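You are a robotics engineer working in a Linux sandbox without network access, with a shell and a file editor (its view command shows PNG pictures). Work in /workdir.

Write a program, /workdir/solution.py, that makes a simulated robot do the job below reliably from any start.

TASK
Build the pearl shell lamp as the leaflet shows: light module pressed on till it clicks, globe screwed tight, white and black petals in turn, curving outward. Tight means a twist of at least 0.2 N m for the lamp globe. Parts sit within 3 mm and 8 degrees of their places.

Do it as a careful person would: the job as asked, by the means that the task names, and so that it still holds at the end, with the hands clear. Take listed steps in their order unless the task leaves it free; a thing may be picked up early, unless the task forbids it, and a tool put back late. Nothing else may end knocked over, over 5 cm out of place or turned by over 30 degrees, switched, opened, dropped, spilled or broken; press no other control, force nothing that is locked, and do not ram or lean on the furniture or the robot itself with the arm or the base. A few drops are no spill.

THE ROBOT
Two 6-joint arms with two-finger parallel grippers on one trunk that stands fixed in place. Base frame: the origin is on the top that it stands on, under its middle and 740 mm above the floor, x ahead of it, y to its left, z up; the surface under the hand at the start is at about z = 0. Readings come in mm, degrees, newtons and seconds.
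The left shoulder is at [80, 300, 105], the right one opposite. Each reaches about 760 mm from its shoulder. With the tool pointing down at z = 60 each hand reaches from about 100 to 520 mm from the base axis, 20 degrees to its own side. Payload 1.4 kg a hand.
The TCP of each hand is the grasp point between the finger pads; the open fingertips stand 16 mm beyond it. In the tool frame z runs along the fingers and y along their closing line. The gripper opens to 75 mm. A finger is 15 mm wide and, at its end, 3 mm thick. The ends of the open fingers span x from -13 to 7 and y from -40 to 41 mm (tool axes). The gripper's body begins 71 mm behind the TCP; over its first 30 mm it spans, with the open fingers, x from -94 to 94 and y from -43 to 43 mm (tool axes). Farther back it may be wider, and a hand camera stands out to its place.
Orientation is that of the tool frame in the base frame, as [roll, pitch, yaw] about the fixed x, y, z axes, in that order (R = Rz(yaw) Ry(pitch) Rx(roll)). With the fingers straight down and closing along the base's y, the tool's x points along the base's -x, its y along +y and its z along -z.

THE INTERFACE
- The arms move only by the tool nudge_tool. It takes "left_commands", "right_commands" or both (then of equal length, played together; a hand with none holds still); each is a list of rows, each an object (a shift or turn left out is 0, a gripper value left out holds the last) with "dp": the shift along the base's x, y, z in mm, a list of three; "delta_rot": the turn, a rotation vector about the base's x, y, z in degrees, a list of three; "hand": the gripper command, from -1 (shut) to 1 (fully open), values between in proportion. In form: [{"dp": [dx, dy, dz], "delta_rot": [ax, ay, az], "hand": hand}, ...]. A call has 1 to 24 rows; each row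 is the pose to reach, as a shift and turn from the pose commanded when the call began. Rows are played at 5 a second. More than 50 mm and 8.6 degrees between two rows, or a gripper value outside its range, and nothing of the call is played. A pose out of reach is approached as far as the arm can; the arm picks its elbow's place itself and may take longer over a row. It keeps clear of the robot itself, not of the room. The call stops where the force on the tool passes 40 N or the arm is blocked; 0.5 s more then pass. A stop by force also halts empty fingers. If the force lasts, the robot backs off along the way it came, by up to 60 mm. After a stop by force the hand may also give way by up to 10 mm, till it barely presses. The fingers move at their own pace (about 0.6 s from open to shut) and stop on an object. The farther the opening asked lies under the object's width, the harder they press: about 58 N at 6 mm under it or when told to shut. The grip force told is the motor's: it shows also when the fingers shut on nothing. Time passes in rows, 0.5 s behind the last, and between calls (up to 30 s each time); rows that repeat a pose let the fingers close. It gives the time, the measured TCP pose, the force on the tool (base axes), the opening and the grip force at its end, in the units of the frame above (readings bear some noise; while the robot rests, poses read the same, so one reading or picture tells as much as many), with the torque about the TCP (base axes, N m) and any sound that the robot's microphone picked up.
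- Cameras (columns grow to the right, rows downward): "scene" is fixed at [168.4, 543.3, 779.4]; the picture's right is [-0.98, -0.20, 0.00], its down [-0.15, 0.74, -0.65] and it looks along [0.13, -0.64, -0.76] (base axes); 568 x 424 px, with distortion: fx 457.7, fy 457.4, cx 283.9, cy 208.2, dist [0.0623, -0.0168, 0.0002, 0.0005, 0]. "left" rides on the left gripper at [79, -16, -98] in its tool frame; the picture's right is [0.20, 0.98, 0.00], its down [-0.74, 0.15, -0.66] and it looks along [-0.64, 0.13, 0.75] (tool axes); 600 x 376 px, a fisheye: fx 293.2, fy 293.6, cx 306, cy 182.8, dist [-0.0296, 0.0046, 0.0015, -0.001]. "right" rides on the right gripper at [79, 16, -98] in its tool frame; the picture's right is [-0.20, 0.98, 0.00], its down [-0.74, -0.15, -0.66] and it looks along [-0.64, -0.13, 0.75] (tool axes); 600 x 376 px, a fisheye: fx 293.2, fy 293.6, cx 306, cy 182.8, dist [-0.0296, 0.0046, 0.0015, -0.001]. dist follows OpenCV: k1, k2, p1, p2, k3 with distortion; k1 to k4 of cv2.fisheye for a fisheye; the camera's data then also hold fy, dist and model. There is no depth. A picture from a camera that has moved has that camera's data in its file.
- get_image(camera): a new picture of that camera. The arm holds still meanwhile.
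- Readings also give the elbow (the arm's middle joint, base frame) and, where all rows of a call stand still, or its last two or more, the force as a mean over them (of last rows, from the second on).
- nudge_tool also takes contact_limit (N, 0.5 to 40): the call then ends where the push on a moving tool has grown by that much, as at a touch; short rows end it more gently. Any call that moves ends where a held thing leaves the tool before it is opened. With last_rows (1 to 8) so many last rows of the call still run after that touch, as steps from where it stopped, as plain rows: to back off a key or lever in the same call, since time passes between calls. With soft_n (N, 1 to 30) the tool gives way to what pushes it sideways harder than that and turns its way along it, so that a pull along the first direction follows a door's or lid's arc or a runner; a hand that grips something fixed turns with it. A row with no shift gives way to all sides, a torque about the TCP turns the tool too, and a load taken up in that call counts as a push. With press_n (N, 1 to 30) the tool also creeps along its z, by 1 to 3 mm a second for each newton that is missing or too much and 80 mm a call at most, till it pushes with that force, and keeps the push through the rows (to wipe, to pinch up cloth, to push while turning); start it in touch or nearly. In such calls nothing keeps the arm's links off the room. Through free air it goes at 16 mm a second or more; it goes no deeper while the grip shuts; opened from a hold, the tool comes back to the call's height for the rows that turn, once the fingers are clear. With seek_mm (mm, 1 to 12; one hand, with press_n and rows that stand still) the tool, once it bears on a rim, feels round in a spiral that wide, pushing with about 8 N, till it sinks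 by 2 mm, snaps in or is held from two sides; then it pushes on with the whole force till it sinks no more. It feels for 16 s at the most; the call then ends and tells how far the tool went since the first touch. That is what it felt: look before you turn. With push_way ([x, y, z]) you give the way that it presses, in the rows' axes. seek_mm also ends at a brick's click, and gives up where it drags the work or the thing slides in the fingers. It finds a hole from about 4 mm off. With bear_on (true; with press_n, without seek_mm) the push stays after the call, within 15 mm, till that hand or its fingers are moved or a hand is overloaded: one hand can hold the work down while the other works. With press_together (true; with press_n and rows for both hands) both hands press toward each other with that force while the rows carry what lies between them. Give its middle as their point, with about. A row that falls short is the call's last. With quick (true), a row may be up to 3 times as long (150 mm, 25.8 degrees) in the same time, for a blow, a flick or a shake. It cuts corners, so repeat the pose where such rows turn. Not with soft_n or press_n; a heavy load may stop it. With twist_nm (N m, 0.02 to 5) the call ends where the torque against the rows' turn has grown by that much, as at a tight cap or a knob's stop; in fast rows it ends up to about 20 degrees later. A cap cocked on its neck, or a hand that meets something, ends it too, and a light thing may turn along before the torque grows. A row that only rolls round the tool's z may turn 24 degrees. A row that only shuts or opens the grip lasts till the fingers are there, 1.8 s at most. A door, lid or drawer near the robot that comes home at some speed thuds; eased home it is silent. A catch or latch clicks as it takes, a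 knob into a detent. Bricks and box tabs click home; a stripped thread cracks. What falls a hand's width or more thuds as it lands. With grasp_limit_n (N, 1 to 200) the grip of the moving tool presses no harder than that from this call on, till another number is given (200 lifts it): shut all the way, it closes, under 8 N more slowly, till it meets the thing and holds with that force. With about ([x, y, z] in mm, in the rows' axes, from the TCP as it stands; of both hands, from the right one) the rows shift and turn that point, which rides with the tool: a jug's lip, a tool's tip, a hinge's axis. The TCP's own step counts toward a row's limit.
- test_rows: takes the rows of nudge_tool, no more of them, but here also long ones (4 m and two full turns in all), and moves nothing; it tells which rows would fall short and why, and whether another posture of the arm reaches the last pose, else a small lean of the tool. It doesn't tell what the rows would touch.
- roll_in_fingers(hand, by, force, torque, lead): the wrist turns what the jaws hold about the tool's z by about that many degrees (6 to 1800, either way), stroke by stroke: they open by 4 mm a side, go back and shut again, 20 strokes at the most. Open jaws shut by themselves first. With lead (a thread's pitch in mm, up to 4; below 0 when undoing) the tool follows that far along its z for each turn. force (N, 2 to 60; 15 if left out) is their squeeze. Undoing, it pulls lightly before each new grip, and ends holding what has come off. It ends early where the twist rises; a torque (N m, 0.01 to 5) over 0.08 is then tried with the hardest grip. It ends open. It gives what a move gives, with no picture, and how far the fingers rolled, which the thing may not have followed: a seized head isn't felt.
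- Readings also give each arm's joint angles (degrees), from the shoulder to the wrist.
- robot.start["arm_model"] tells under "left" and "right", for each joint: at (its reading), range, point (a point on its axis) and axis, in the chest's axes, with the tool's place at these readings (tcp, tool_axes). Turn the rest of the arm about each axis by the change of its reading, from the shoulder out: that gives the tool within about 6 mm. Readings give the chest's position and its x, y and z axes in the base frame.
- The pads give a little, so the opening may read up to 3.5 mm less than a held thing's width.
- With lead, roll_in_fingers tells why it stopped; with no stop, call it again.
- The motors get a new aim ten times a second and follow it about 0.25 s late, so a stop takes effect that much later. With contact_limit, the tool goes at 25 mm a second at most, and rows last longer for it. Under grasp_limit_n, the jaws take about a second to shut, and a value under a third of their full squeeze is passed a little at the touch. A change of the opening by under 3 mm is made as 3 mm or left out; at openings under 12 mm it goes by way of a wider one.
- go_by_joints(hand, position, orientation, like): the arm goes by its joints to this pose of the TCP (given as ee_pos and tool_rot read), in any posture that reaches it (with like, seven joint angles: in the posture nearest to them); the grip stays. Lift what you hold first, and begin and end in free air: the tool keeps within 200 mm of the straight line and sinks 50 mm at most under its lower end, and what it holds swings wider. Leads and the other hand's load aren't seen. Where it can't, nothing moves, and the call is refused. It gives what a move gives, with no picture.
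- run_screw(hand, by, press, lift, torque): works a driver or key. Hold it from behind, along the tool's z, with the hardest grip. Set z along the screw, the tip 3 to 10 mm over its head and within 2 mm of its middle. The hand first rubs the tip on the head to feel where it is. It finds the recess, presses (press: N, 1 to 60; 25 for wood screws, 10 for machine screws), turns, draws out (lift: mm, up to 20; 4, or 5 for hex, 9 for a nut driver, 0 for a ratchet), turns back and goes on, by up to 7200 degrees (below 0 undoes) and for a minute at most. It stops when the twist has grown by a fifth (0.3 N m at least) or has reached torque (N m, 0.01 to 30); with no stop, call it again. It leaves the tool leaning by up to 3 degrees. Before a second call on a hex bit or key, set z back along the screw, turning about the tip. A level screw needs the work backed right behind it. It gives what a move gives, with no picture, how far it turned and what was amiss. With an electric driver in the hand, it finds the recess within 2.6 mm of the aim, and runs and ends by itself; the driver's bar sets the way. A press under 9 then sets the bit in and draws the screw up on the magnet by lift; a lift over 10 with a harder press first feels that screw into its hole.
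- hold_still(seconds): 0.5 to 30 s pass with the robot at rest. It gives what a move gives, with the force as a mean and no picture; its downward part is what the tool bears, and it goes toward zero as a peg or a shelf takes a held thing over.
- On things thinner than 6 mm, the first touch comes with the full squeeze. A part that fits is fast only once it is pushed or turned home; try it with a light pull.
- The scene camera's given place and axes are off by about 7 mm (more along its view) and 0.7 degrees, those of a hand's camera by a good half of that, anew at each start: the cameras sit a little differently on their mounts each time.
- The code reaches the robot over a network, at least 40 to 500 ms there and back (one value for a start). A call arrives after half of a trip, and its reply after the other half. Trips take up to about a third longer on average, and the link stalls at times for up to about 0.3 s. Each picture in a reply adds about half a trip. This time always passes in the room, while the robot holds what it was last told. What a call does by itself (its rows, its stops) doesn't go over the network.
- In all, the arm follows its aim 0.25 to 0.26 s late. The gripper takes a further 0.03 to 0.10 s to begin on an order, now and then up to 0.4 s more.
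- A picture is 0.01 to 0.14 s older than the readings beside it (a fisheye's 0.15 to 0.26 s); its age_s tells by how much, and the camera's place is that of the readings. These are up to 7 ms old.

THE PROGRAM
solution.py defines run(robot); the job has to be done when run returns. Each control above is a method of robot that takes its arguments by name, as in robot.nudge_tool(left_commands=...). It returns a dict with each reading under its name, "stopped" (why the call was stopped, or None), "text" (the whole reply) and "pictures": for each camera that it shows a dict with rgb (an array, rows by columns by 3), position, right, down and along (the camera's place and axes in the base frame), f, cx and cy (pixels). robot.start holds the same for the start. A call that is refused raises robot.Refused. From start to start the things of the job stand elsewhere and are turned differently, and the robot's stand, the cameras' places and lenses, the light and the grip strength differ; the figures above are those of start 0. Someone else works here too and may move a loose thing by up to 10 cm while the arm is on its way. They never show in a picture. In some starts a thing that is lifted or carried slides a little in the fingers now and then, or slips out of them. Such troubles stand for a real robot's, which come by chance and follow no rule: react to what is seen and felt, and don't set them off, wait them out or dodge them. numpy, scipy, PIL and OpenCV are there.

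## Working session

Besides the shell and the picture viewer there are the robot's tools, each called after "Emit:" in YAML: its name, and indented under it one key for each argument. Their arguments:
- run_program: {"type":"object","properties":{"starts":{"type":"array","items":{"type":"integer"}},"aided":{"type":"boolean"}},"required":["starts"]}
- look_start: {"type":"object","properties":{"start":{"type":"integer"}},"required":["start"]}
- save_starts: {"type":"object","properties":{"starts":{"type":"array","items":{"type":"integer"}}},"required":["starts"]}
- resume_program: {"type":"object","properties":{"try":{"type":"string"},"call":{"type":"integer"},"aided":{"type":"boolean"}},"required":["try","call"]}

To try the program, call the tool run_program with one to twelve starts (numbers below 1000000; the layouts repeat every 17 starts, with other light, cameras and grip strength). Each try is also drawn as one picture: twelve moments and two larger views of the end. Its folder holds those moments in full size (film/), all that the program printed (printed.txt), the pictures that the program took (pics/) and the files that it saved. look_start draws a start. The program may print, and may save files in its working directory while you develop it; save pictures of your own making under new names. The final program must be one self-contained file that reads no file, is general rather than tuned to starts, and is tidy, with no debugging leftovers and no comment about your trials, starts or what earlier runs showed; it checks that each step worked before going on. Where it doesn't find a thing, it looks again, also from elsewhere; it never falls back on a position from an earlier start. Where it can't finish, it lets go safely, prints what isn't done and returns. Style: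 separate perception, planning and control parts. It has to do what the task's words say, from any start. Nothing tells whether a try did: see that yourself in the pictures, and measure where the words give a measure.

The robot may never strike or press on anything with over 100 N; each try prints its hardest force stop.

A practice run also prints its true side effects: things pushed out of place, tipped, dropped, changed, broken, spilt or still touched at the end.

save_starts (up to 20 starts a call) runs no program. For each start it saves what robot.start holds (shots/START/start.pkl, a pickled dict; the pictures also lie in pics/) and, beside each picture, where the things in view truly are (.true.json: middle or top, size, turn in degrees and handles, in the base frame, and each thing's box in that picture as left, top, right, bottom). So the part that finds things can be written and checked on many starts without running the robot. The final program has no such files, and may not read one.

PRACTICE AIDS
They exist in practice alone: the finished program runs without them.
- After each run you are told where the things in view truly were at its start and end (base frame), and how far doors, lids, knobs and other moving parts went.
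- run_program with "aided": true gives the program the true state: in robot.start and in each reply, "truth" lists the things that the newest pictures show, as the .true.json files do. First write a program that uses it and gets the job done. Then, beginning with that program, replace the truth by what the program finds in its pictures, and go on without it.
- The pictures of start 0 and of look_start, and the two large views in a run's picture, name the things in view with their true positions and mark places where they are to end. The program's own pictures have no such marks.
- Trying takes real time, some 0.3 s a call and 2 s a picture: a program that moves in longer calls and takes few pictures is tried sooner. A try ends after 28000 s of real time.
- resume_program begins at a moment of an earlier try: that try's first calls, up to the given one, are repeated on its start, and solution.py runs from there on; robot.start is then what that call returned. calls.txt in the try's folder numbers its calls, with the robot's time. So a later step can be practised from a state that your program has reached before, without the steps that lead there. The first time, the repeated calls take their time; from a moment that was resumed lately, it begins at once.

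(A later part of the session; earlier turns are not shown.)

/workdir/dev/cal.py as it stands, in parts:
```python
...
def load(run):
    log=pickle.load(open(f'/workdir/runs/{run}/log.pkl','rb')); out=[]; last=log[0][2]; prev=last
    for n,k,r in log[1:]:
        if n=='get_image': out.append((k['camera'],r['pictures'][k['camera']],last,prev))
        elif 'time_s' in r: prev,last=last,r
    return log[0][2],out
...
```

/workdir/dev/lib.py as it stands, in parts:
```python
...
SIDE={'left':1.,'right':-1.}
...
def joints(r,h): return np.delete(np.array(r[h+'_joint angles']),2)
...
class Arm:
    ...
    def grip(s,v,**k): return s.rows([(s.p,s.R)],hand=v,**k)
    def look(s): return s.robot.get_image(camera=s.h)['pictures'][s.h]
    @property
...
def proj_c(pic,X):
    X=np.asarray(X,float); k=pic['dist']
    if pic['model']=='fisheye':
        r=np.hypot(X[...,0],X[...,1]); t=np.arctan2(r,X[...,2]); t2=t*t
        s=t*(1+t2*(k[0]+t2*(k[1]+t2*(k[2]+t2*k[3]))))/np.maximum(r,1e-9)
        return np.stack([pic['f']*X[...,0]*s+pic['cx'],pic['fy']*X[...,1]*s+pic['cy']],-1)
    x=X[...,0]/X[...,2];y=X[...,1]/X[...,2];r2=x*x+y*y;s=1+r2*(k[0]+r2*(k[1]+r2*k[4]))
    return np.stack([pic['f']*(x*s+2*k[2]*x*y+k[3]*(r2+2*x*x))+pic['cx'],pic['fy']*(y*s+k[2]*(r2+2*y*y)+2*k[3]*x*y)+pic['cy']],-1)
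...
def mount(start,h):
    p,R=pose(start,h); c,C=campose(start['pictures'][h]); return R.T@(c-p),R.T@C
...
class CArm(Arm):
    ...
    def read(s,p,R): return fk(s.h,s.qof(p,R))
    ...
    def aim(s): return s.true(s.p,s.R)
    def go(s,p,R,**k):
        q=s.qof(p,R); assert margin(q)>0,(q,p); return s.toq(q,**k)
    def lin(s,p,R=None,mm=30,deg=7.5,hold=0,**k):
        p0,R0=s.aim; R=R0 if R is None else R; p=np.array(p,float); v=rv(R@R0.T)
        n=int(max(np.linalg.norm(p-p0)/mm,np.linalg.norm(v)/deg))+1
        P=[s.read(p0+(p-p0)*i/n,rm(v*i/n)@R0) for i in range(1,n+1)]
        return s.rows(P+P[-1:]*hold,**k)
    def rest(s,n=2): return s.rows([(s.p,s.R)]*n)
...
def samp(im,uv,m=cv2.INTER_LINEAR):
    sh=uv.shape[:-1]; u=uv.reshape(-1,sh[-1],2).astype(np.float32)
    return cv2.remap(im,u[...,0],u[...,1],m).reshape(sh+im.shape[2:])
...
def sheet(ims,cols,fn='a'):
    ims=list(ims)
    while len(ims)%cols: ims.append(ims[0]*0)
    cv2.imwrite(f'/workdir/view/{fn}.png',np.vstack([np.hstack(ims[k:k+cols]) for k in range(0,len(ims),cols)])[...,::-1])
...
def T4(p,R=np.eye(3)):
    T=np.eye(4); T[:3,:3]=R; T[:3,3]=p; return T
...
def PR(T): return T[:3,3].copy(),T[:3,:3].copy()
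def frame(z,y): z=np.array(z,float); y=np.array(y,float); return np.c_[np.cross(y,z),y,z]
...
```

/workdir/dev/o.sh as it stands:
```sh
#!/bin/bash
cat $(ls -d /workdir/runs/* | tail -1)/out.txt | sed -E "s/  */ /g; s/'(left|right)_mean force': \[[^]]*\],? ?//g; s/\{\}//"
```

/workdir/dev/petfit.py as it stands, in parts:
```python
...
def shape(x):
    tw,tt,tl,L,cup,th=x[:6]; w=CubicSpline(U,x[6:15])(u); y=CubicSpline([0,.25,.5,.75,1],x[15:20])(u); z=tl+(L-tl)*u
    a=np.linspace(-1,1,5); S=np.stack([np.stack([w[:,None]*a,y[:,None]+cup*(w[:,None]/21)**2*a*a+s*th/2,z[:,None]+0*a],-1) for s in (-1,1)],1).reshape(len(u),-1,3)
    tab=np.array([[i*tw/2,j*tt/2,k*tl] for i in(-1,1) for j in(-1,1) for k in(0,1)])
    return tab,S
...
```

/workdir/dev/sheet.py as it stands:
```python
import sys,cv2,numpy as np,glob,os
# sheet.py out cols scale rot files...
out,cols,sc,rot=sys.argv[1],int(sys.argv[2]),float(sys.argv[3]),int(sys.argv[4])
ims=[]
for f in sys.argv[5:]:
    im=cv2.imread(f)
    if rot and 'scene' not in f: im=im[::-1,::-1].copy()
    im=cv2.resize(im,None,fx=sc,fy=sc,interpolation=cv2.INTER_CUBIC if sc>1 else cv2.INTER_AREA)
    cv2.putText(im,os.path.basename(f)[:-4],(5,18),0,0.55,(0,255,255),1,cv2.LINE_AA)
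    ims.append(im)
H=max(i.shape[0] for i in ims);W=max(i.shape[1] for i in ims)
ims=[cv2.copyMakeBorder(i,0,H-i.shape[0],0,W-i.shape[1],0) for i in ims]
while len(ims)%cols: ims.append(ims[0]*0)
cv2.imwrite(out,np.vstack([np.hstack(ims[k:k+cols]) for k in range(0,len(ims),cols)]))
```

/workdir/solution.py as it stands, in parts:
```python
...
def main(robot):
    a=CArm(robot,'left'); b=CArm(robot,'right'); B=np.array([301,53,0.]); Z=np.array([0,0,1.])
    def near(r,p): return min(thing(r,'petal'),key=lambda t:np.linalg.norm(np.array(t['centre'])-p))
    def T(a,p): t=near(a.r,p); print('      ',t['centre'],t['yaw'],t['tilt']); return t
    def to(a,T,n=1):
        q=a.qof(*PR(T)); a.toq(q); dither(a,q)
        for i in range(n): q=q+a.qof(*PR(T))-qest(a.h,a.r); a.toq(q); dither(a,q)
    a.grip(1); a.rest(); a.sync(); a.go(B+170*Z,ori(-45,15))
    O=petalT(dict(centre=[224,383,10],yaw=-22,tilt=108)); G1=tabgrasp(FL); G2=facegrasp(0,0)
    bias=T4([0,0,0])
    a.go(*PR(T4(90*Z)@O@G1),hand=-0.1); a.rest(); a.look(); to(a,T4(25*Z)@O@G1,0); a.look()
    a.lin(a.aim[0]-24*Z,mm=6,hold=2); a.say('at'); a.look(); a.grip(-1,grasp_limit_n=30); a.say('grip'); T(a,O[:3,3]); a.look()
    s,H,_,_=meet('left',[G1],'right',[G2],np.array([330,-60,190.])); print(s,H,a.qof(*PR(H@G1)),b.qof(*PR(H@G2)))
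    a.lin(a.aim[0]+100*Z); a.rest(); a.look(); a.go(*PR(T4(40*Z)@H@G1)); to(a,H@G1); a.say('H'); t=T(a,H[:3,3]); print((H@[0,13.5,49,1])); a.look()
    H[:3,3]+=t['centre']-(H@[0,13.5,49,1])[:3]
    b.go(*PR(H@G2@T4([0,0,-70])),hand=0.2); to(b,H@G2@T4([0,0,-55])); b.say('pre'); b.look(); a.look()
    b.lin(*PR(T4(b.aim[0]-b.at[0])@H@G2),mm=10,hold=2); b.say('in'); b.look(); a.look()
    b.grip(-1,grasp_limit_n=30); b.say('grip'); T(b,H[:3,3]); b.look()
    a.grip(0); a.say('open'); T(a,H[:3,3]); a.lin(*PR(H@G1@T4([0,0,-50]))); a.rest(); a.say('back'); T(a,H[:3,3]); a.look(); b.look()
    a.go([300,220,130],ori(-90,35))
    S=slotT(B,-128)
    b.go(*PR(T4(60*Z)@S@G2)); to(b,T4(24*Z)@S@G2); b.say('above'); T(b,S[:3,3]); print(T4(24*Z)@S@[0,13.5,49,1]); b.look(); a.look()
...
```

```bash
cd /workdir; dev/o.sh | cut -c1-360; r=$(ls -d runs/* | tail -1); rm view/a.png; python3 dev/sheet.py view/a.png 4 0.8 1 $(ls $r/pics/*.png | tail -15) 
```

```text
at t 458.2 p [240.9 426.6 22.1] err [-0.7 0. 1.5] [-0.1 0.1 -0. ] F [-0.2, 0.7, 1.9] [-0.02, 0.05, -0.03] gap 33.0 0.1 
grip t 460.7 p [240.7 426.7 21.1] err [-0.9 0.2 0.5] [-0.2 0.1 0.1] F [-3.5, -1.7, -0.8] [0.01, 0.05, 0.03] gap 15.0 26.2 
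 [220.0, 385.0, 10.0] -21.0 108
24.040509479615938 [[ 0.65 -0.37 -0.66 335.93]
 [ -0.51 0.43 -0.74 -42.31]
 [ 0.56 0.83 0.09 185.5 ]
 [ 0. 0. 0. 1. ]] [36.64 5.77 97.74 40.43 63.56 91.2 ] [ 44.36 -41.31 135.14 23.26 102.02 50.78]
H t 479.2 p [330.8 -38.5 188.7] err [-0.9 1.6 -2.7] [0.4 0.4 0.2] F [-2.3, 1.4, -2.5] [0.0, -0.01, -0.04] gap 15.0 25.5 
 [297.0, -67.0, 200.0] -38.0 77
[298.49 -72.91 201.17 1. ]
pre t 493.4 p [ 234.7 -113.9 229.3] err [-1.5 -0.5 -2.4] [-0.2 0.5 0.1] F [-0.6, 0.8, -0.6] [-0.05, 0.05, -0.02] gap 45.9 0.1 
in t 497.3 p [275.9 -89.7 206. ] err [-1.5 -2.2 -1.7] [-0.6 0.5 -0.6] F [-2.2, 2.1, 3.1] [-0.04, 0.09, -0.04] gap 45.9 0.1 
grip t 501.3 p [277. -88.4 207.2] err [-0.5 -0.9 -0.5] [-0.3 0.4 -0.2] F [-1.0, 1.6, 1.1] [-0.04, 0.03, -0.07] gap 0.0 0.0 
 [298.0, -54.0, 213.0] -38.0 59
open t 503.3 p [330.8 -38.3 189.3] err [-0.8 1.8 -2.2] [0.1 0.4 0.2] F [2.1, -1.6, 1.0] [0.04, 0.02, 0.05] gap 38.1 0.1 {'heard': 'thud'}
 [312.0, -90.0, 6.0] 167.0 72
back t 506.1 p [325.2 -3. 225.6] err [ 1.9 -1. -3.4] [0.2 0. 0.6] F [-1.0, -1.2, -3.6] [0.01, -0.07, 0.08] gap 38.1 0.1 
 [312.0, -88.0, 6.0] 168.0 72
above t 526.5 p [254.8 -6.7 129.1] err [ 0.2 0.3 -0. ] [-0.3 -0. 0. ] F [-0.6, 0.1, -0.6] [-0.01, 0.01, 0.0] gap 0.0 0.0 
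 [312.0, -88.0, 6.0] 168.0 72
[255.75 -4.92 99. 1. ]
```

View /workdir/view/a.png

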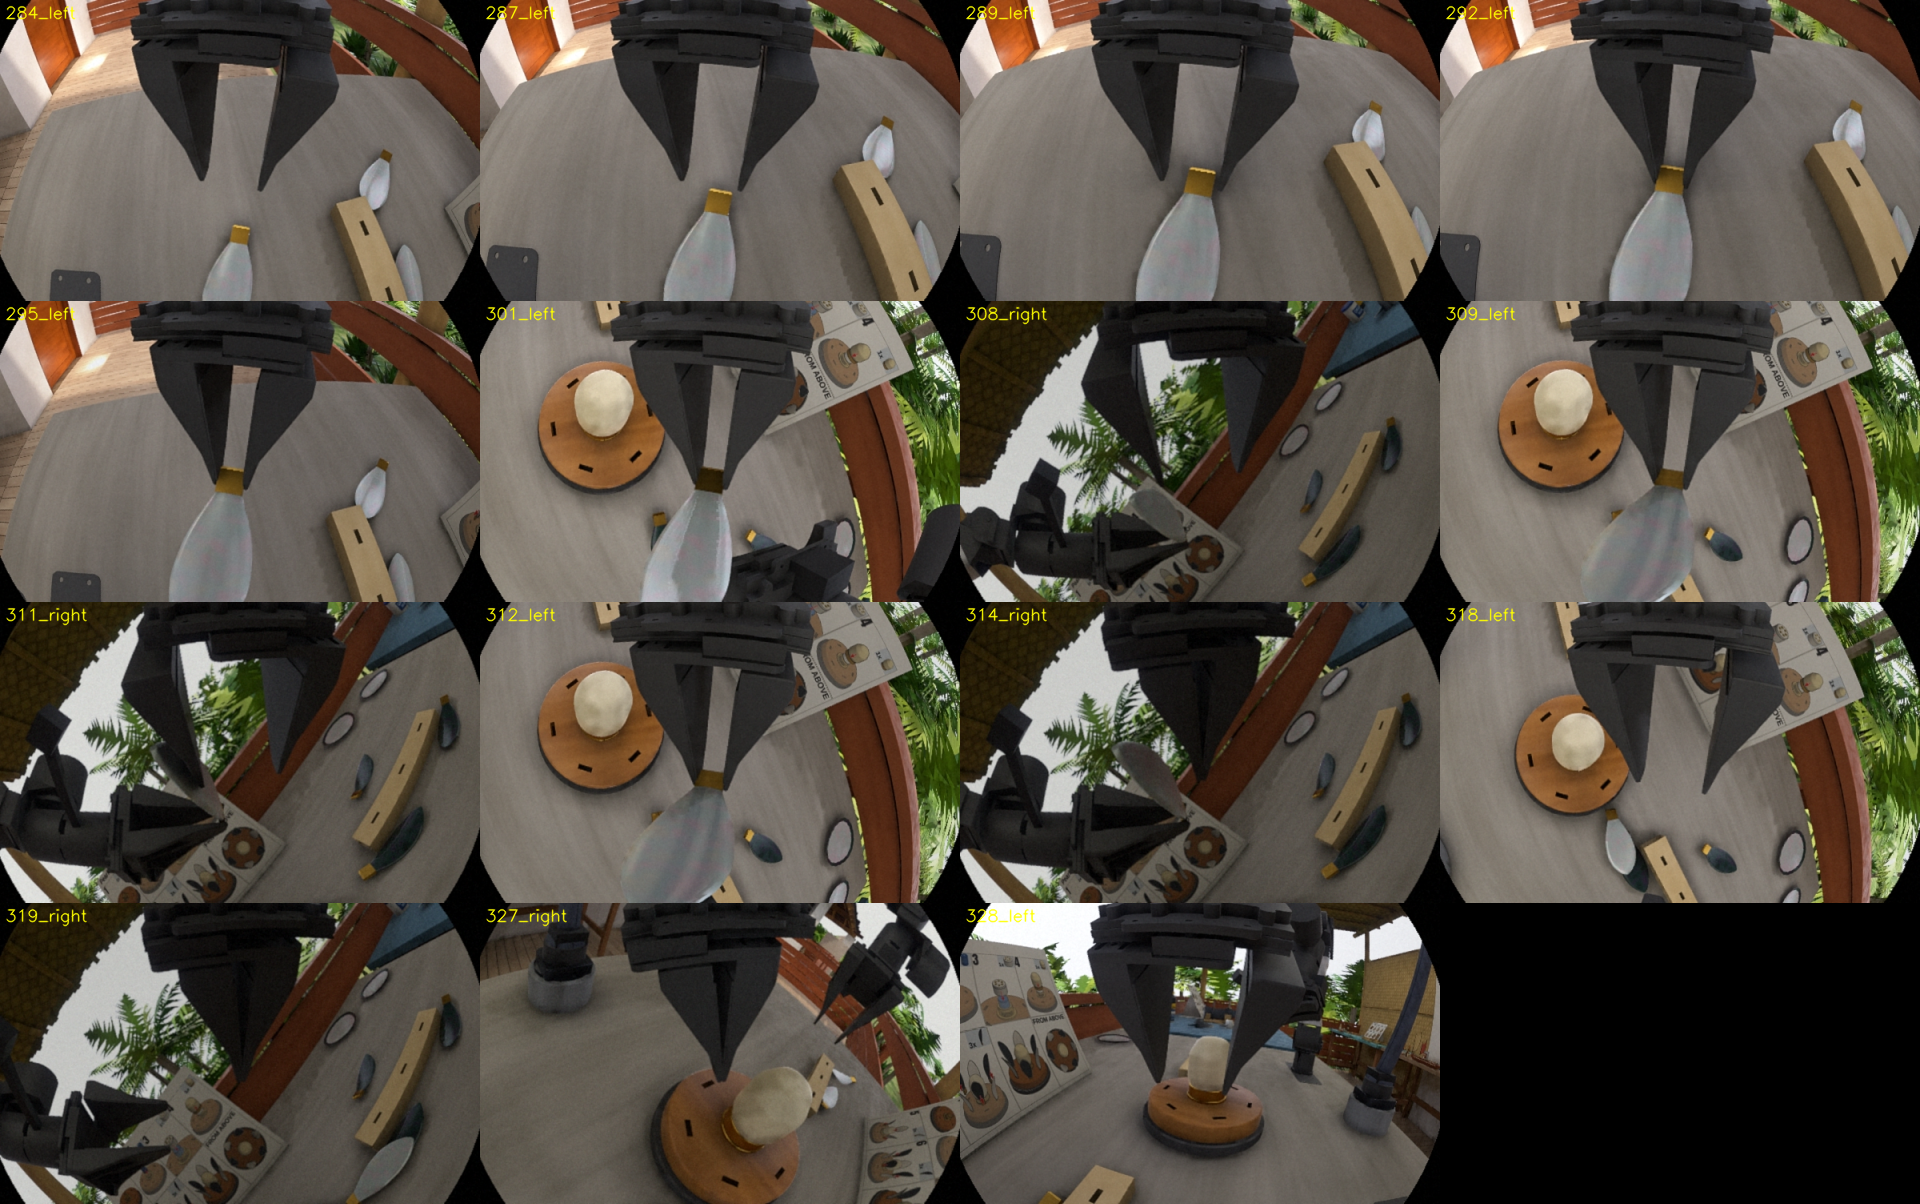

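```bash
cd /workdir; python3 - <<'E'
s=open('solution.py').read()
s=s.replace("    a.lin(a.aim[0]+100*Z); a.rest();","    b.go(*PR(H@G2@T4([0,0,-90])),hand=0.2)\n    a.lin(a.aim[0]+100*Z); a.rest();").replace("b.go(*PR(H@G2@T4([0,0,-70])),hand=0.2); ","").replace("    a.grip(0); a.say","    assert b.r['right_finger_gap']>1\n    a.grip(0); a.say")
open('solution.py','w').write(s)
E
```

```text
(no output)
```

Emit:
resume_program:
  try: "021_start30"
  call: 226
  aided: true

```text
start 30: the program ran to its end; ended at 528 s after 47 calls; force stops 0; side effects: petal white1 is still touched; picture: runs/025_start30/film.png
truly, at the start (base frame, mm): lamp base middle [305.0, 54.0, 31.0], turned 174.0 degrees; lamp battery middle [284.0, 215.0, 20.0], turned 153.0 degrees; white shell petal middle [224.0, 383.0, 10.0], turned -22.0 degrees; white shell petal middle [424.0, 452.0, 10.0], turned -48.0 degrees; white shell petal middle [402.0, 309.0, 10.0], turned 171.0 degrees; black shell petal middle [461.0, -212.0, 10.0], turned 29.0 degrees; black shell petal middle [319.0, -314.0, 10.0], turned -163.0 degrees; black shell petal middle [317.0, -126.0, 10.0], turned -12.0 degrees; light module middle [199.0, -139.0, 12.0], turned 4.0 degrees; lamp globe middle [127.0, 92.0, 29.0], turned 127.0 degrees; leaflet middle [632.0, 174.0, 133.0], turned -86.0 degrees; polished half shell middle [670.0, -350.0, 6.0], turned -90.0 degrees; polished half shell middle [610.0, -500.0, 6.0], turned -20.0 degrees
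truly, at the end (base frame, mm): lamp base middle [301.0, 53.0, 31.0], turned 172.0 degrees; white shell petal middle [261.0, -6.0, 98.0], turned 143.0 degrees; white shell petal middle [424.0, 452.0, 10.0], turned -48.0 degrees; white shell petal middle [402.0, 309.0, 10.0], turned 171.0 degrees; black shell petal middle [461.0, -212.0, 10.0], turned 29.0 degrees; black shell petal middle [317.0, -126.0, 10.0], turned -12.0 degrees; lamp globe middle [301.0, 53.0, 83.0], turned 146.0 degrees; leaflet middle [632.0, 174.0, 133.0], turned -86.0 degrees
```

```bash
cd /workdir; dev/o.sh | cut -c1-360; r=$(ls -d runs/* | tail -1); rm view/a.png; python3 dev/sheet.py view/a.png 3 1 1 $(ls $r/pics/*.png | tail -9) 
```

```text
at t 458.2 p [240.9 426.8 22.1] err [-0.7 0.2 1.5] [-0.2 0.1 0.1] F [-0.4, 0.8, 1.9] [-0.02, 0.05, -0.03] gap 33.0 0.1 
grip t 460.7 p [240.9 427.2 21.1] err [-0.7 0.7 0.5] [-0.2 0. 0.2] F [-2.4, -1.6, 0.1] [0.02, -0.04, -0.01] gap 15.0 28.1 
 [219.0, 386.0, 10.0] -22.0 108
24.040509479615938 [[ 0.65 -0.37 -0.66 335.93]
 [ -0.51 0.43 -0.74 -42.31]
 [ 0.56 0.83 0.09 185.5 ]
 [ 0. 0. 0. 1. ]] [36.64 5.77 97.74 40.43 63.56 91.2 ] [ 44.36 -41.31 135.14 23.26 102.02 50.78]
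H t 483.8 p [334.3 -40.4 192.6] err [-0.2 1.5 -1.6] [0.4 0.3 0.4] F [-2.7, 1.4, -2.9] [0.01, -0.02, 0.06] gap 15.0 28.2 
 [301.0, -75.0, 198.0] -38.0 85
[298.49 -72.91 201.17 1. ]
pre t 493.4 p [ 237.4 -120.6 227.5] err [-1.9 -0.5 -2.6] [-0.3 0.4 0.1] F [-0.6, 0.5, -2.3] [-0.06, 0.04, 0.02] gap 45.0 0.0 
in t 497.3 p [280.6 -96. 203.6] err [-1.2 -0.5 -2.3] [-0.5 0.5 -0.3] F [-1.3, -0.4, -0.9] [-0.02, 0.09, -0.01] gap 45.0 0.1 
grip t 501.8 p [280.6 -94.2 206.5] err [-1.2 1.3 0.6] [0.1 0.3 0.2] F [-0.9, -0.1, -0.4] [0.07, 0.03, 0.04] gap 3.9 29.8 
 [301.0, -74.0, 201.0] -37.0 83
open t 503.8 p [335.5 -40.6 193.1] err [ 1. 1.4 -1.1] [0.2 0.2 0.4] F [-0.7, 0.8, 0.3] [0.08, 0.05, 0.02] gap 38.1 0.0 
 [302.0, -74.0, 200.0] -37.0 82
back t 506.5 p [329.6 -11.1 223.5] err [ 2.2 -1.1 -3.4] [ 0.1 -0.1 0.6] F [0.3, 0.3, -2.3] [-0.01, -0.03, 0.09] gap 38.1 0.1 
 [302.0, -74.0, 200.0] -37.0 82
above t 526.9 p [254.3 -6.8 128. ] err [ 0.1 0.4 -0.5] [-0.2 0.1 -0. ] F [-1.2, -4.0, -3.3] [0.01, -0.03, 0.03] gap 3.6 29.6 
 [261.0, -7.0, 98.0] 143.0 4
[255.75 -4.92 99. 1. ]
```

View /workdir/view/a.png

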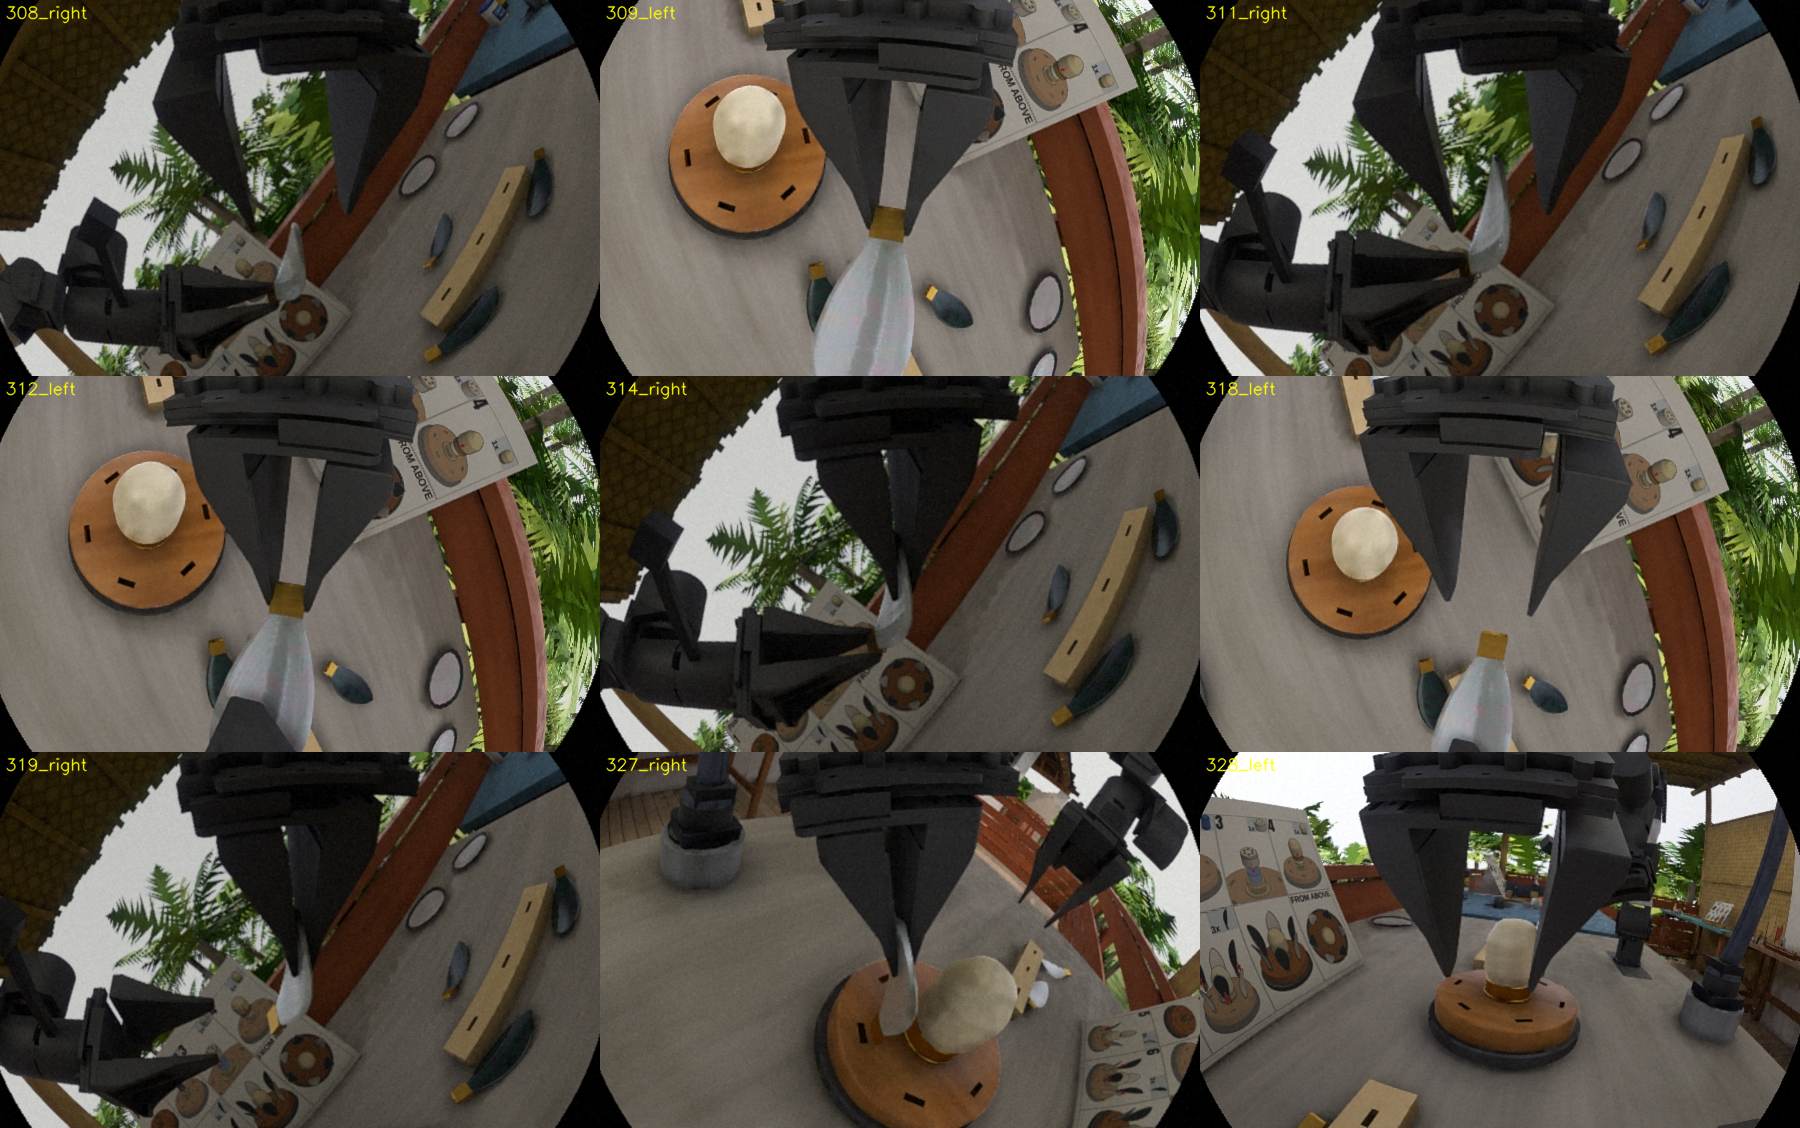

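```bash
cd /workdir
cd dev; cat > t1.py <<'E'
from lib import *
ims=[]
for s in (0,3,5):
    d=pickle.load(open(f'/workdir/shots/{s}/start.pkl','rb'))
    for h in SIDE:
        print(s,h,mount(d,h)[0].round(1))
        ims.append(cv2.resize(d['pictures'][h]['rgb'][::-1,::-1][30:270,130:470],None,fx=1.8,fy=1.8,interpolation=cv2.INTER_CUBIC))
sheet([np.clip((i/255.)**.6*255,0,255).astype(np.uint8) for i in ims],3)
E
python3 t1.py
```

```text
0 left [ 78.2 -16.5 -98.1]
0 right [ 78.6  16.1 -97.3]
3 left [ 78.6 -15.4 -98.3]
3 right [ 78.2  17.  -97.2]
5 left [ 78.7 -16.7 -98.1]
5 right [ 79.1  16.5 -97.5]
```

View /workdir/view/a.png

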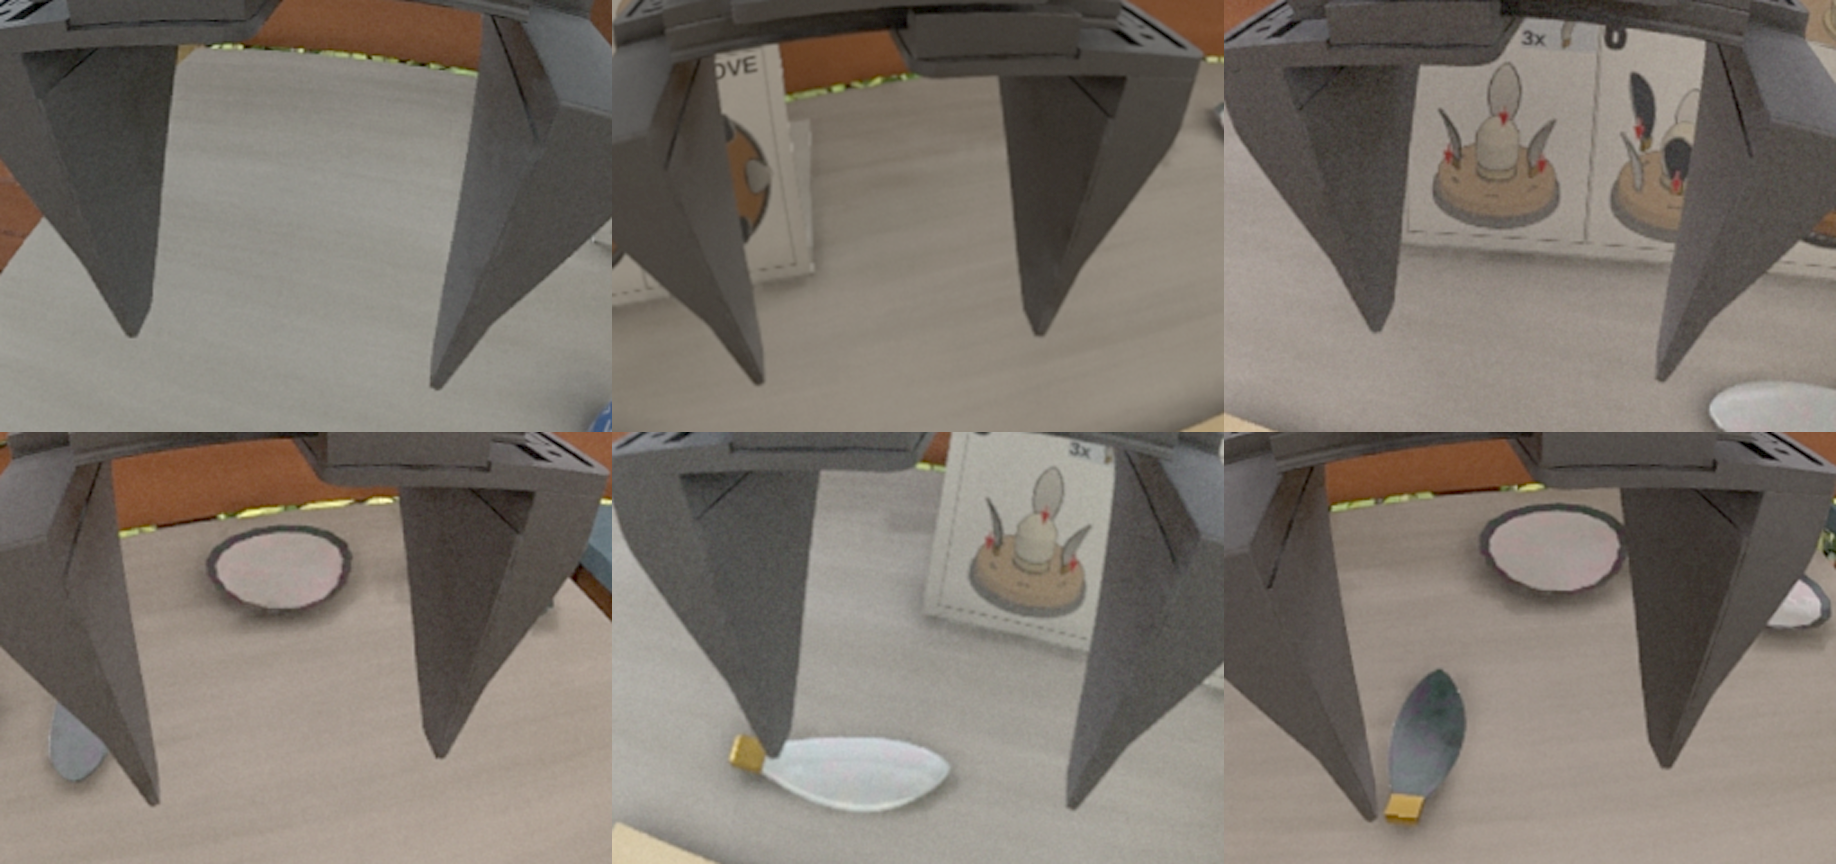

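```bash
mkdir -p /workdir/src; cd /workdir/src; cat > 10_geometry.py <<'E'
"""Builds the pearl shell lamp: battery, light module, globe, white petals, black petals.

Lengths are in mm and angles in degrees. A pose is a 4 x 4 matrix in the base frame.
The file has five parts: geometry, perception, planning, control and the job itself.
"""
import itertools
from dataclasses import dataclass, field

import cv2
import numpy as np
from numpy.linalg import inv, norm
from scipy.optimize import least_squares
from scipy.spatial.transform import Rotation

# ======================================================================================
# GEOMETRY: poses, the arms' kinematics and the shapes of the things
# ======================================================================================

UP = np.array([0.0, 0.0, 1.0])
SIDES = {"left": 1.0, "right": -1.0}


def shift(x=0.0, y=0.0, z=0.0):
    """A translation; like turn, it takes arrays and then gives a stack of poses."""
    x, y, z = np.broadcast_arrays(x, y, z)
    pose = np.tile(np.eye(4), x.shape + (1, 1))
    pose[..., :3, 3] = np.stack([x, y, z], -1)
    return pose


def turn(axis, degrees):
    angle = np.radians(degrees)
    i, j = {"x": (1, 2), "y": (2, 0), "z": (0, 1)}[axis]
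    pose = np.tile(np.eye(4), np.shape(angle) + (1, 1))
    pose[..., i, i] = pose[..., j, j] = np.cos(angle)
    pose[..., j, i] = np.sin(angle)
    pose[..., i, j] = -np.sin(angle)
    return pose


def make_pose(position, rotation):
    pose = np.eye(4)
    pose[:3, :3], pose[:3, 3] = rotation, position
    return pose


def screw(step):
    """The pose of a six-vector: a shift and a rotation vector."""
    return make_pose(step[:3], cv2.Rodrigues(np.radians(np.asarray(step[3:], float)))[0])


def unscrew(pose):
    return np.r_[pose[:3, 3], Rotation.from_matrix(pose[:3, :3]).as_rotvec(degrees=True)]


def difference(goal, start):
    """The shift and the turn, both along the base's axes, that take start to goal."""
    return unscrew(make_pose(goal[:3, 3] - start[:3, 3], goal[:3, :3] @ start[:3, :3].T))


def stepped(pose, step):
    """The reverse of difference."""
    return make_pose(pose[:3, 3] + step[:3], screw(step)[:3, :3] @ pose[:3, :3])


def apply(pose, points):
    return np.asarray(points, float) @ np.swapaxes(pose[..., :3, :3], -1, -2) + (
        pose[..., None, :3, 3] if pose.ndim > 2 else pose[:3, 3])


def unit(vectors):
    return vectors / np.maximum(norm(vectors, axis=-1, keepdims=True), 1e-9)


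def heading(vector):
    return np.degrees(np.arctan2(vector[..., 1], vector[..., 0]))


def angle_between(a, b):
    return np.degrees(np.arccos(np.clip(np.sum(unit(a) * unit(b), -1), -1, 1)))


def wrapped(degrees, period=360.0):
    return (degrees + period / 2) % period - period / 2


JOINT_MIN = np.array([-148.0, -88, 2, -88, 2, -118])
JOINT_MAX = np.array([173.0, 118, 175, 88, 178, 118])
WRIST_TO_TOOL = shift(166.3, 0, -44) @ turn("y", 90)


def link_poses(side, joints):
    """The frames of the shoulder, the elbow, the forearm's end, the wrist and the tool."""
    q = np.moveaxis(np.asarray(joints, float), -1, 0)
    shoulder = shift(60, 300 * side, 105) @ turn("z", -side * q[0]) @ shift(20) @ turn("y", q[1])
    elbow = shoulder @ shift(z=264) @ turn("y", q[2] - 90)
    forearm = elbow @ shift(245, 0, 60) @ turn("y", q[3])
    wrist = forearm @ shift(74) @ turn("z", side * (q[4] - 90))
    return shoulder, elbow, forearm, wrist, wrist @ turn("x", -side * q[5]) @ WRIST_TO_TOOL


def inverse_kinematics(side, tool):
    """The joint angles for tool poses; NaN where the arm is too short."""
    wrist = tool @ inv(WRIST_TO_TOOL)
    centre = wrist[..., :3, 3] - [60, 300 * side, 105]
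    azimuth = heading(centre)
    local = turn("z", -azimuth) @ wrist
    swing = np.degrees(np.arcsin(np.clip(local[..., 1, 0], -1, 1)))
    pitch = (np.degrees(np.arctan2(-local[..., 2, 0], local[..., 0, 0])) + 90) % 360 - 90
    rest = turn("z", -swing) @ turn("y", -pitch) @ local
    roll = np.degrees(np.arctan2(rest[..., 2, 1], rest[..., 1, 1]))
    out = np.hypot(centre[..., 0], centre[..., 1]) - 20 - 74 * np.cos(np.radians(pitch))
    up = centre[..., 2] + 74 * np.sin(np.radians(pitch))
    upper, lower = 264.0, np.hypot(245, 60)
    cosine = (out ** 2 + up ** 2 - upper ** 2 - lower ** 2) / (2 * upper * lower)
    bend = np.arccos(np.where(abs(cosine) <= 1, cosine, np.nan))
    lean = np.degrees(np.arctan2(out, up) - np.arctan2(lower * np.sin(bend), upper + lower * cosine))
    elbow = np.degrees(bend + np.arctan2(60, 245))
    return np.stack([-side * azimuth, lean, elbow, pitch - lean - elbow + 90, 90 + side * swing, -side * roll], -1)


def joint_margin(joints):
    """How far the joint that is nearest to its limit is from it."""
    return np.nan_to_num(np.minimum(joints - JOINT_MIN, JOINT_MAX - joints).min(-1), nan=-99.0)


E
cat > 15_shapes.py <<'E'
class Shape:
    """A closed surface lofted through rings of points, with a material for each band."""

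    def __init__(self, rings, materials, spacing=3.0):
        rings = np.asarray(rings, float)
        caps = [np.broadcast_to(ring.mean(0), ring.shape)[None] for ring in (rings[0], rings[-1])]
        grid = np.concatenate([caps[0], rings, caps[1]])
        a, b = grid[:-1], np.roll(grid[:-1], -1, 1)
        d, c = grid[1:], np.roll(grid[1:], -1, 1)
        bands, around = a.shape[:2]
        self.points = rings.reshape(-1, 3)
        self.middle = (self.points.min(0) + self.points.max(0)) / 2
        self.radius = norm(self.points - self.middle, axis=1).max()
        self.quads = np.stack([a, b, c, d], 2).reshape(-1, 4, 3)
        self.centres = self.quads.mean(1)
        self.normals = unit(np.cross(c - a, d - b)).reshape(-1, 3)
        self.materials = np.repeat(materials, around)
        face = np.arange(bands * around).reshape(bands, around)
        edges = [(a[1:-1], d[1:-1], face[1:-1], np.roll(face, 1, 1)[1:-1]), (a[1:], b[1:], face[1:], face[:-1])]
        start, end, one, other = (np.concatenate([e[k].reshape((-1,) + e[k].shape[2:]) for e in edges])
                                  for k in range(4))
        counts = np.maximum(np.round(norm(end - start, axis=1) / spacing), 1).astype(int)
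        edge = np.repeat(np.arange(len(counts)), counts)
        along = np.concatenate([(np.arange(n) + 0.5) / n for n in counts])[:, None]
        self.edge_points = start[edge] + along * (end - start)[edge]
        self.edge_steps = (end - start)[edge] / counts[edge, None]
        self.edge_faces = np.stack([one[edge], other[edge]], 1)

    def facing(self, eye):
        return np.sum(self.normals * (eye - self.centres), 1) > 0

    def hides(self, eye, points):
        """Which points lie behind this shape when seen from the eye (all in its own frame)."""
        front = self.facing(eye)
        corners = self.quads[front] - eye
        rays = points - eye
        within = np.ones((len(points), len(corners)), bool)
        for k in range(4):
            within &= rays @ np.cross(corners[:, k], corners[:, (k + 1) % 4]).T <= 0
        depth = np.sum(self.normals[front] * (self.centres[front] - eye), 1)
        return (within & ((rays - 1.5 * unit(rays)) @ self.normals[front].T < depth)).any(1)

    def outline(self, eye):
        """The visible points on the silhouette and on the borders between materials.

        Gives the points, the steps along the edge, the way out of the material, and the material.
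        """
        faces = self.edge_faces
        front = self.facing(eye)[faces]
        border = front.all(1) & (self.materials[faces[:, 0]] != self.materials[faces[:, 1]])
        chosen = (front[:, 0] != front[:, 1]) | border
        faces, front, border = faces[chosen], front[chosen], border[chosen]
        first = np.where(border, self.materials[faces[:, 0]] < self.materials[faces[:, 1]], front[:, 0])
        inner, outer = np.where(first, faces.T, faces.T[::-1])
        points, steps = self.edge_points[chosen], self.edge_steps[chosen]
        away = np.where(border[:, None], self.centres[outer] - self.centres[inner],
                        self.normals[inner] + self.normals[outer])
        outward = unit(np.cross(steps, points - eye))
        outward *= np.sign(np.sum(outward * away, 1))[:, None]
        seen = ~self.hides(eye, points + 0.3 * outward)
        return points[seen], steps[seen], outward[seen], self.materials[inner][seen]


BRASS, BLUE, ORANGE, CREAM, WHITE, PEARL, TEAL, WOOD, DARK, TABLE = range(10)


def turned_shape(profile, materials, around=32, spacing=3.0):
    """A body of revolution about z from (radius, height) pairs."""
    angles = np.arange(around) * 2 * np.pi / around
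    return Shape([np.c_[r * np.cos(angles), r * np.sin(angles), np.full(around, z)] for r, z in profile],
                 materials, spacing)


def oblong(x0, x1, y0, y1, z):
    return [(x0, y0, z), (x1, y0, z), (x1, y1, z), (x0, y1, z)]


E
cd /workdir; cat > build.sh <<'E'
#!/bin/bash
cat /workdir/src/*.py > /workdir/dev/lamp.py
E
chmod +x build.sh; ./build.sh; cd dev; python3 - <<'E'
import lamp as L, lib, pickle, numpy as np
np.set_printoptions(precision=2,suppress=True,linewidth=200)
e=[]
for s in range(17):
    d=pickle.load(open(f'/workdir/shots/{s}/start.pkl','rb'))
    for h,sd in L.SIDES.items():
        q=lib.joints(d,h); T=L.link_poses(sd,q)[-1]; p,R=lib.pose(d,h)
        e.append(np.r_[L.difference(T,lib.T4(p,R)),L.inverse_kinematics(sd,T)-q,d['chest position'],lib.mount(d,h)[0]*[1,sd,1]])
e=np.array(e); print(e.mean(0),e.std(0),sep='\n')
q=np.array([[20,30,80,40,60,50.],[-20,10,100,-40,120,-90.]]); print(L.inverse_kinematics(-1,L.link_poses(-1,q)[-1]))
print(lib.mount(d,'left')[1],lib.mount(d,'right')[1],{k:v for k,v in d['pictures']['left'].items() if k!='rgb'})
M=np.array([lib.rv(lib.mount(pickle.load(open(f'/workdir/shots/{s}/start.pkl','rb')),'left')[1]) for s in range(17)]); print(M.mean(0),M.std(0))
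E
```

```text
[  0.    -0.    -0.07   0.     0.01  -0.01   0.    -0.    -0.     0.     0.     0.     0.01  -0.04 105.01  78.52 -16.33 -97.71]
[0.21 0.2  0.2  0.02 0.06 0.04 0.   0.   0.   0.   0.   0.   0.1  0.08 0.09 0.39 0.43 0.46]
[[ 20.  30.  80.  40.  60.  50.]
 [-20.  10. 100. -40. 120. -90.]]
[[ 0.2  -0.74 -0.64]
 [ 0.98  0.15  0.13]
 [ 0.   -0.66  0.76]] [[-0.2  -0.74 -0.64]
 [ 0.98 -0.15 -0.13]
 [ 0.   -0.66  0.76]] {'position': array([320.7, 279.3, 227.7]), 'right': array([-0.21,  0.98, -0.01]), 'down': array([0.73, 0.17, 0.66]), 'along': array([ 0.65,  0.13, -0.75]), 'f': 293.2, 'cx': 306.0, 'cy': 182.8, 'fy': 293.6, 'dist': array([-0.03,  0.  ,  0.  , -0.  ]), 'model': 'fisheye', 'age_s': 0.228}
[-34.33 -27.94  74.71] [0.06 0.05 0.04]
```

```bash
cd /workdir/dev; cat > fing.py <<'E'
import lamp as L, lib, pickle, numpy as np, cv2
from lamp import *
from scipy.optimize import least_squares
np.set_printoptions(precision=2,suppress=True,linewidth=200)
# contour points of the fingers in start pictures (gap 75) and in run 011 (other gaps)
data=[]
def contour(pic,gap,M):
    g=cv2.GaussianBlur(pic['rgb'].astype(np.float32).mean(2),(0,0),0.7)
    return g
for s in range(17):
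    d=pickle.load(open(f'/workdir/shots/{s}/start.pkl','rb'))
    for h in SIDES: data.append((len(data),h,d['pictures'][h],75.))
log=pickle.load(open('/workdir/runs/011_start30/log.pkl','rb'))
for n,k,r in log:
    if n=='get_image' and k['camera']=='left': data.append((34,'left',r['pictures']['left'],r['left_finger_gap']))
print([d[3] for d in data[34:]])
MT={h:make_pose([78.5,-16.3*s,-97.7],lib.mount(d,h)[1]) for h,s in SIDES.items()}
ZS=[-40,-5,8,16]
def finger(x,side,gap):
    xf,xb,yo=x[0:4],x[4:8],x[8:12]; z=[-40,x[12],x[13],16]
    return Shape([oblong(xb[i],xf[i],*sorted([side*gap/2,side*(gap/2+yo[i])]),z[i]) for i in range(4)],[DARK]*5,2.5)
x=np.array([7,7,7,7,-50,-21,-11,-8,27,10,6,3,-5,8.]); m=np.zeros((35,6))
G=[contour(p,g,None) for _,h,p,g in data]
def edges(k,x,m,W):
    i,h,pic,gap=data[k]; cam=MT[h]@screw(m[i]); out=[]
    for side in (1,-1):
        P,S,O,_=finger(x,side,gap).outline(cam[:3,3]); ok=P[:,2]>-36; P,O=P[ok],O[ok]
        u=lib.proj_c(pic,apply(inv(cam),P)); n=unit(lib.proj_c(pic,apply(inv(cam),P+O*.1))-u)
        s=np.arange(-W-1,W+1.1,.5); pr=lib.samp(G[k],u[:,None]+s[None,:,None]*n[:,None]); g=pr[:,4:]-pr[:,:-4]; j=g[:,1:-1].argmax(1)+1; r=np.arange(len(j))
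        a,b,c=g[r,j-1],g[r,j],g[r,j+1]; off=s[j+2]+.25*(a-c)/np.minimum(a-2*b+c,-1e-6); ok=(b>12)&(abs(off)<W-.5)
        out.append((side,P[ok],(u+off[:,None]*n)[ok],n[ok]))
    return out
def fitm(k,x,m,W):
    E=edges(k,x,m,W); i,h,pic,gap=data[k]; P,U,N=(np.concatenate([e[j] for e in E]) for j in (1,2,3))
    return lambda y:((lib.proj_c(pic,apply(inv(MT[h]@screw(y)),P))-U)*N).sum(1)
SG=np.array([3,3,3,.3,.3,.3])
def fitall(W):
    for i in range(35):
        fs=[fitm(k,x,m,W) for k in range(len(data)) if data[k][0]==i]
        m[i]=least_squares(lambda y:np.concatenate([f(y)*.5 for f in fs]+[y/SG]),m[i],loss='soft_l1',f_scale=.5).x
def res(x,obs):
    o=[]
    for k,E in enumerate(obs):
        i,h,pic,gap=data[k]; cam=MT[h]@screw(m[i])
        for side,P,U,N in E:
            z=np.array([-40,x[12],x[13],16]); z0=np.array([-40,x0[12],x0[13],16])
            Q=P.copy(); I=lambda v,zz,zs:np.interp(zz,zs,v)
            Q[:,2]=np.interp(P[:,2],z0,z); a=(P[:,0]-I(x0[4:8],P[:,2],z0))/(I(x0[0:4],P[:,2],z0)-I(x0[4:8],P[:,2],z0)); b=(abs(P[:,1])-gap/2)/I(x0[8:12],P[:,2],z0)
            Q[:,0]=a*I(x[0:4],Q[:,2],z)+(1-a)*I(x[4:8],Q[:,2],z); Q[:,1]=side*(gap/2+b*I(x[8:12],Q[:,2],z))
            o.append(((lib.proj_c(pic,apply(inv(cam),Q))-U)*N).sum(1))
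    return np.concatenate(o)
X0=x.copy()
for W in (14,12,8,6,5,4,3,3,3,3):
    fitall(W)
    if W<10:
        for h in SIDES:
            ii=[d[0] for d in data[:34] if d[1]==h]; m[ii]-=m[ii].mean(0)*.7
        obs=[edges(k,x,m,W+2) for k in range(len(data))]; x0=x.copy()
        s=least_squares(lambda y:np.r_[res(y,obs),(y-X0)*.5],x,loss='soft_l1',f_scale=.5); x=s.x; print(W,x,np.median(abs(s.fun)))
fitall(3)
for h in SIDES:
    ii=[d[0] for d in data[:34] if d[1]==h]; t=np.array([(MT[h]@screw(m[i]))[:3,3]-MT[h][:3,3] for i in ii]); print(t.mean(0),t.std(0),m[ii,3:].std(0))
print('30 left',(MT['left']@screw(m[34]))[:3,3],m[34,3:],pickle.load(open('cal_30.pkl','rb'))['left']['c'])
ims=[]
for k in (0,1,7,34,36,38):
    i,h,pic,gap=data[k]; cam=MT[h]@screw(m[i]); im=cv2.resize((255*(pic['rgb']/255.)**.6).astype(np.uint8),None,fx=3,fy=3,interpolation=cv2.INTER_CUBIC)
    for side in (1,-1):
        for u in lib.proj_c(pic,apply(inv(cam),finger(x,side,gap).outline(cam[:3,3])[0])): cv2.circle(im,tuple(np.round(u*3+1).astype(int)),1,(255,0,0),-1)
    ims.append(im[330:830,600:1250][::-1,::-1] if k>=34 else im[330:830,550:1200][::-1,::-1])
lib.sheet(ims,3)
E
python3 fing.py
```

```text
Traceback (most recent call last):
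  File "/workdir/dev/fing.py", line 15, in <module>
    if n=='get_image' and k['camera']=='left': data.append((34,'left',r['pictures']['left'],r['left_finger_gap']))
                                                                                            ~^^^^^^^^^^^^^^^^^^^
KeyError: 'left_finger_gap'
```

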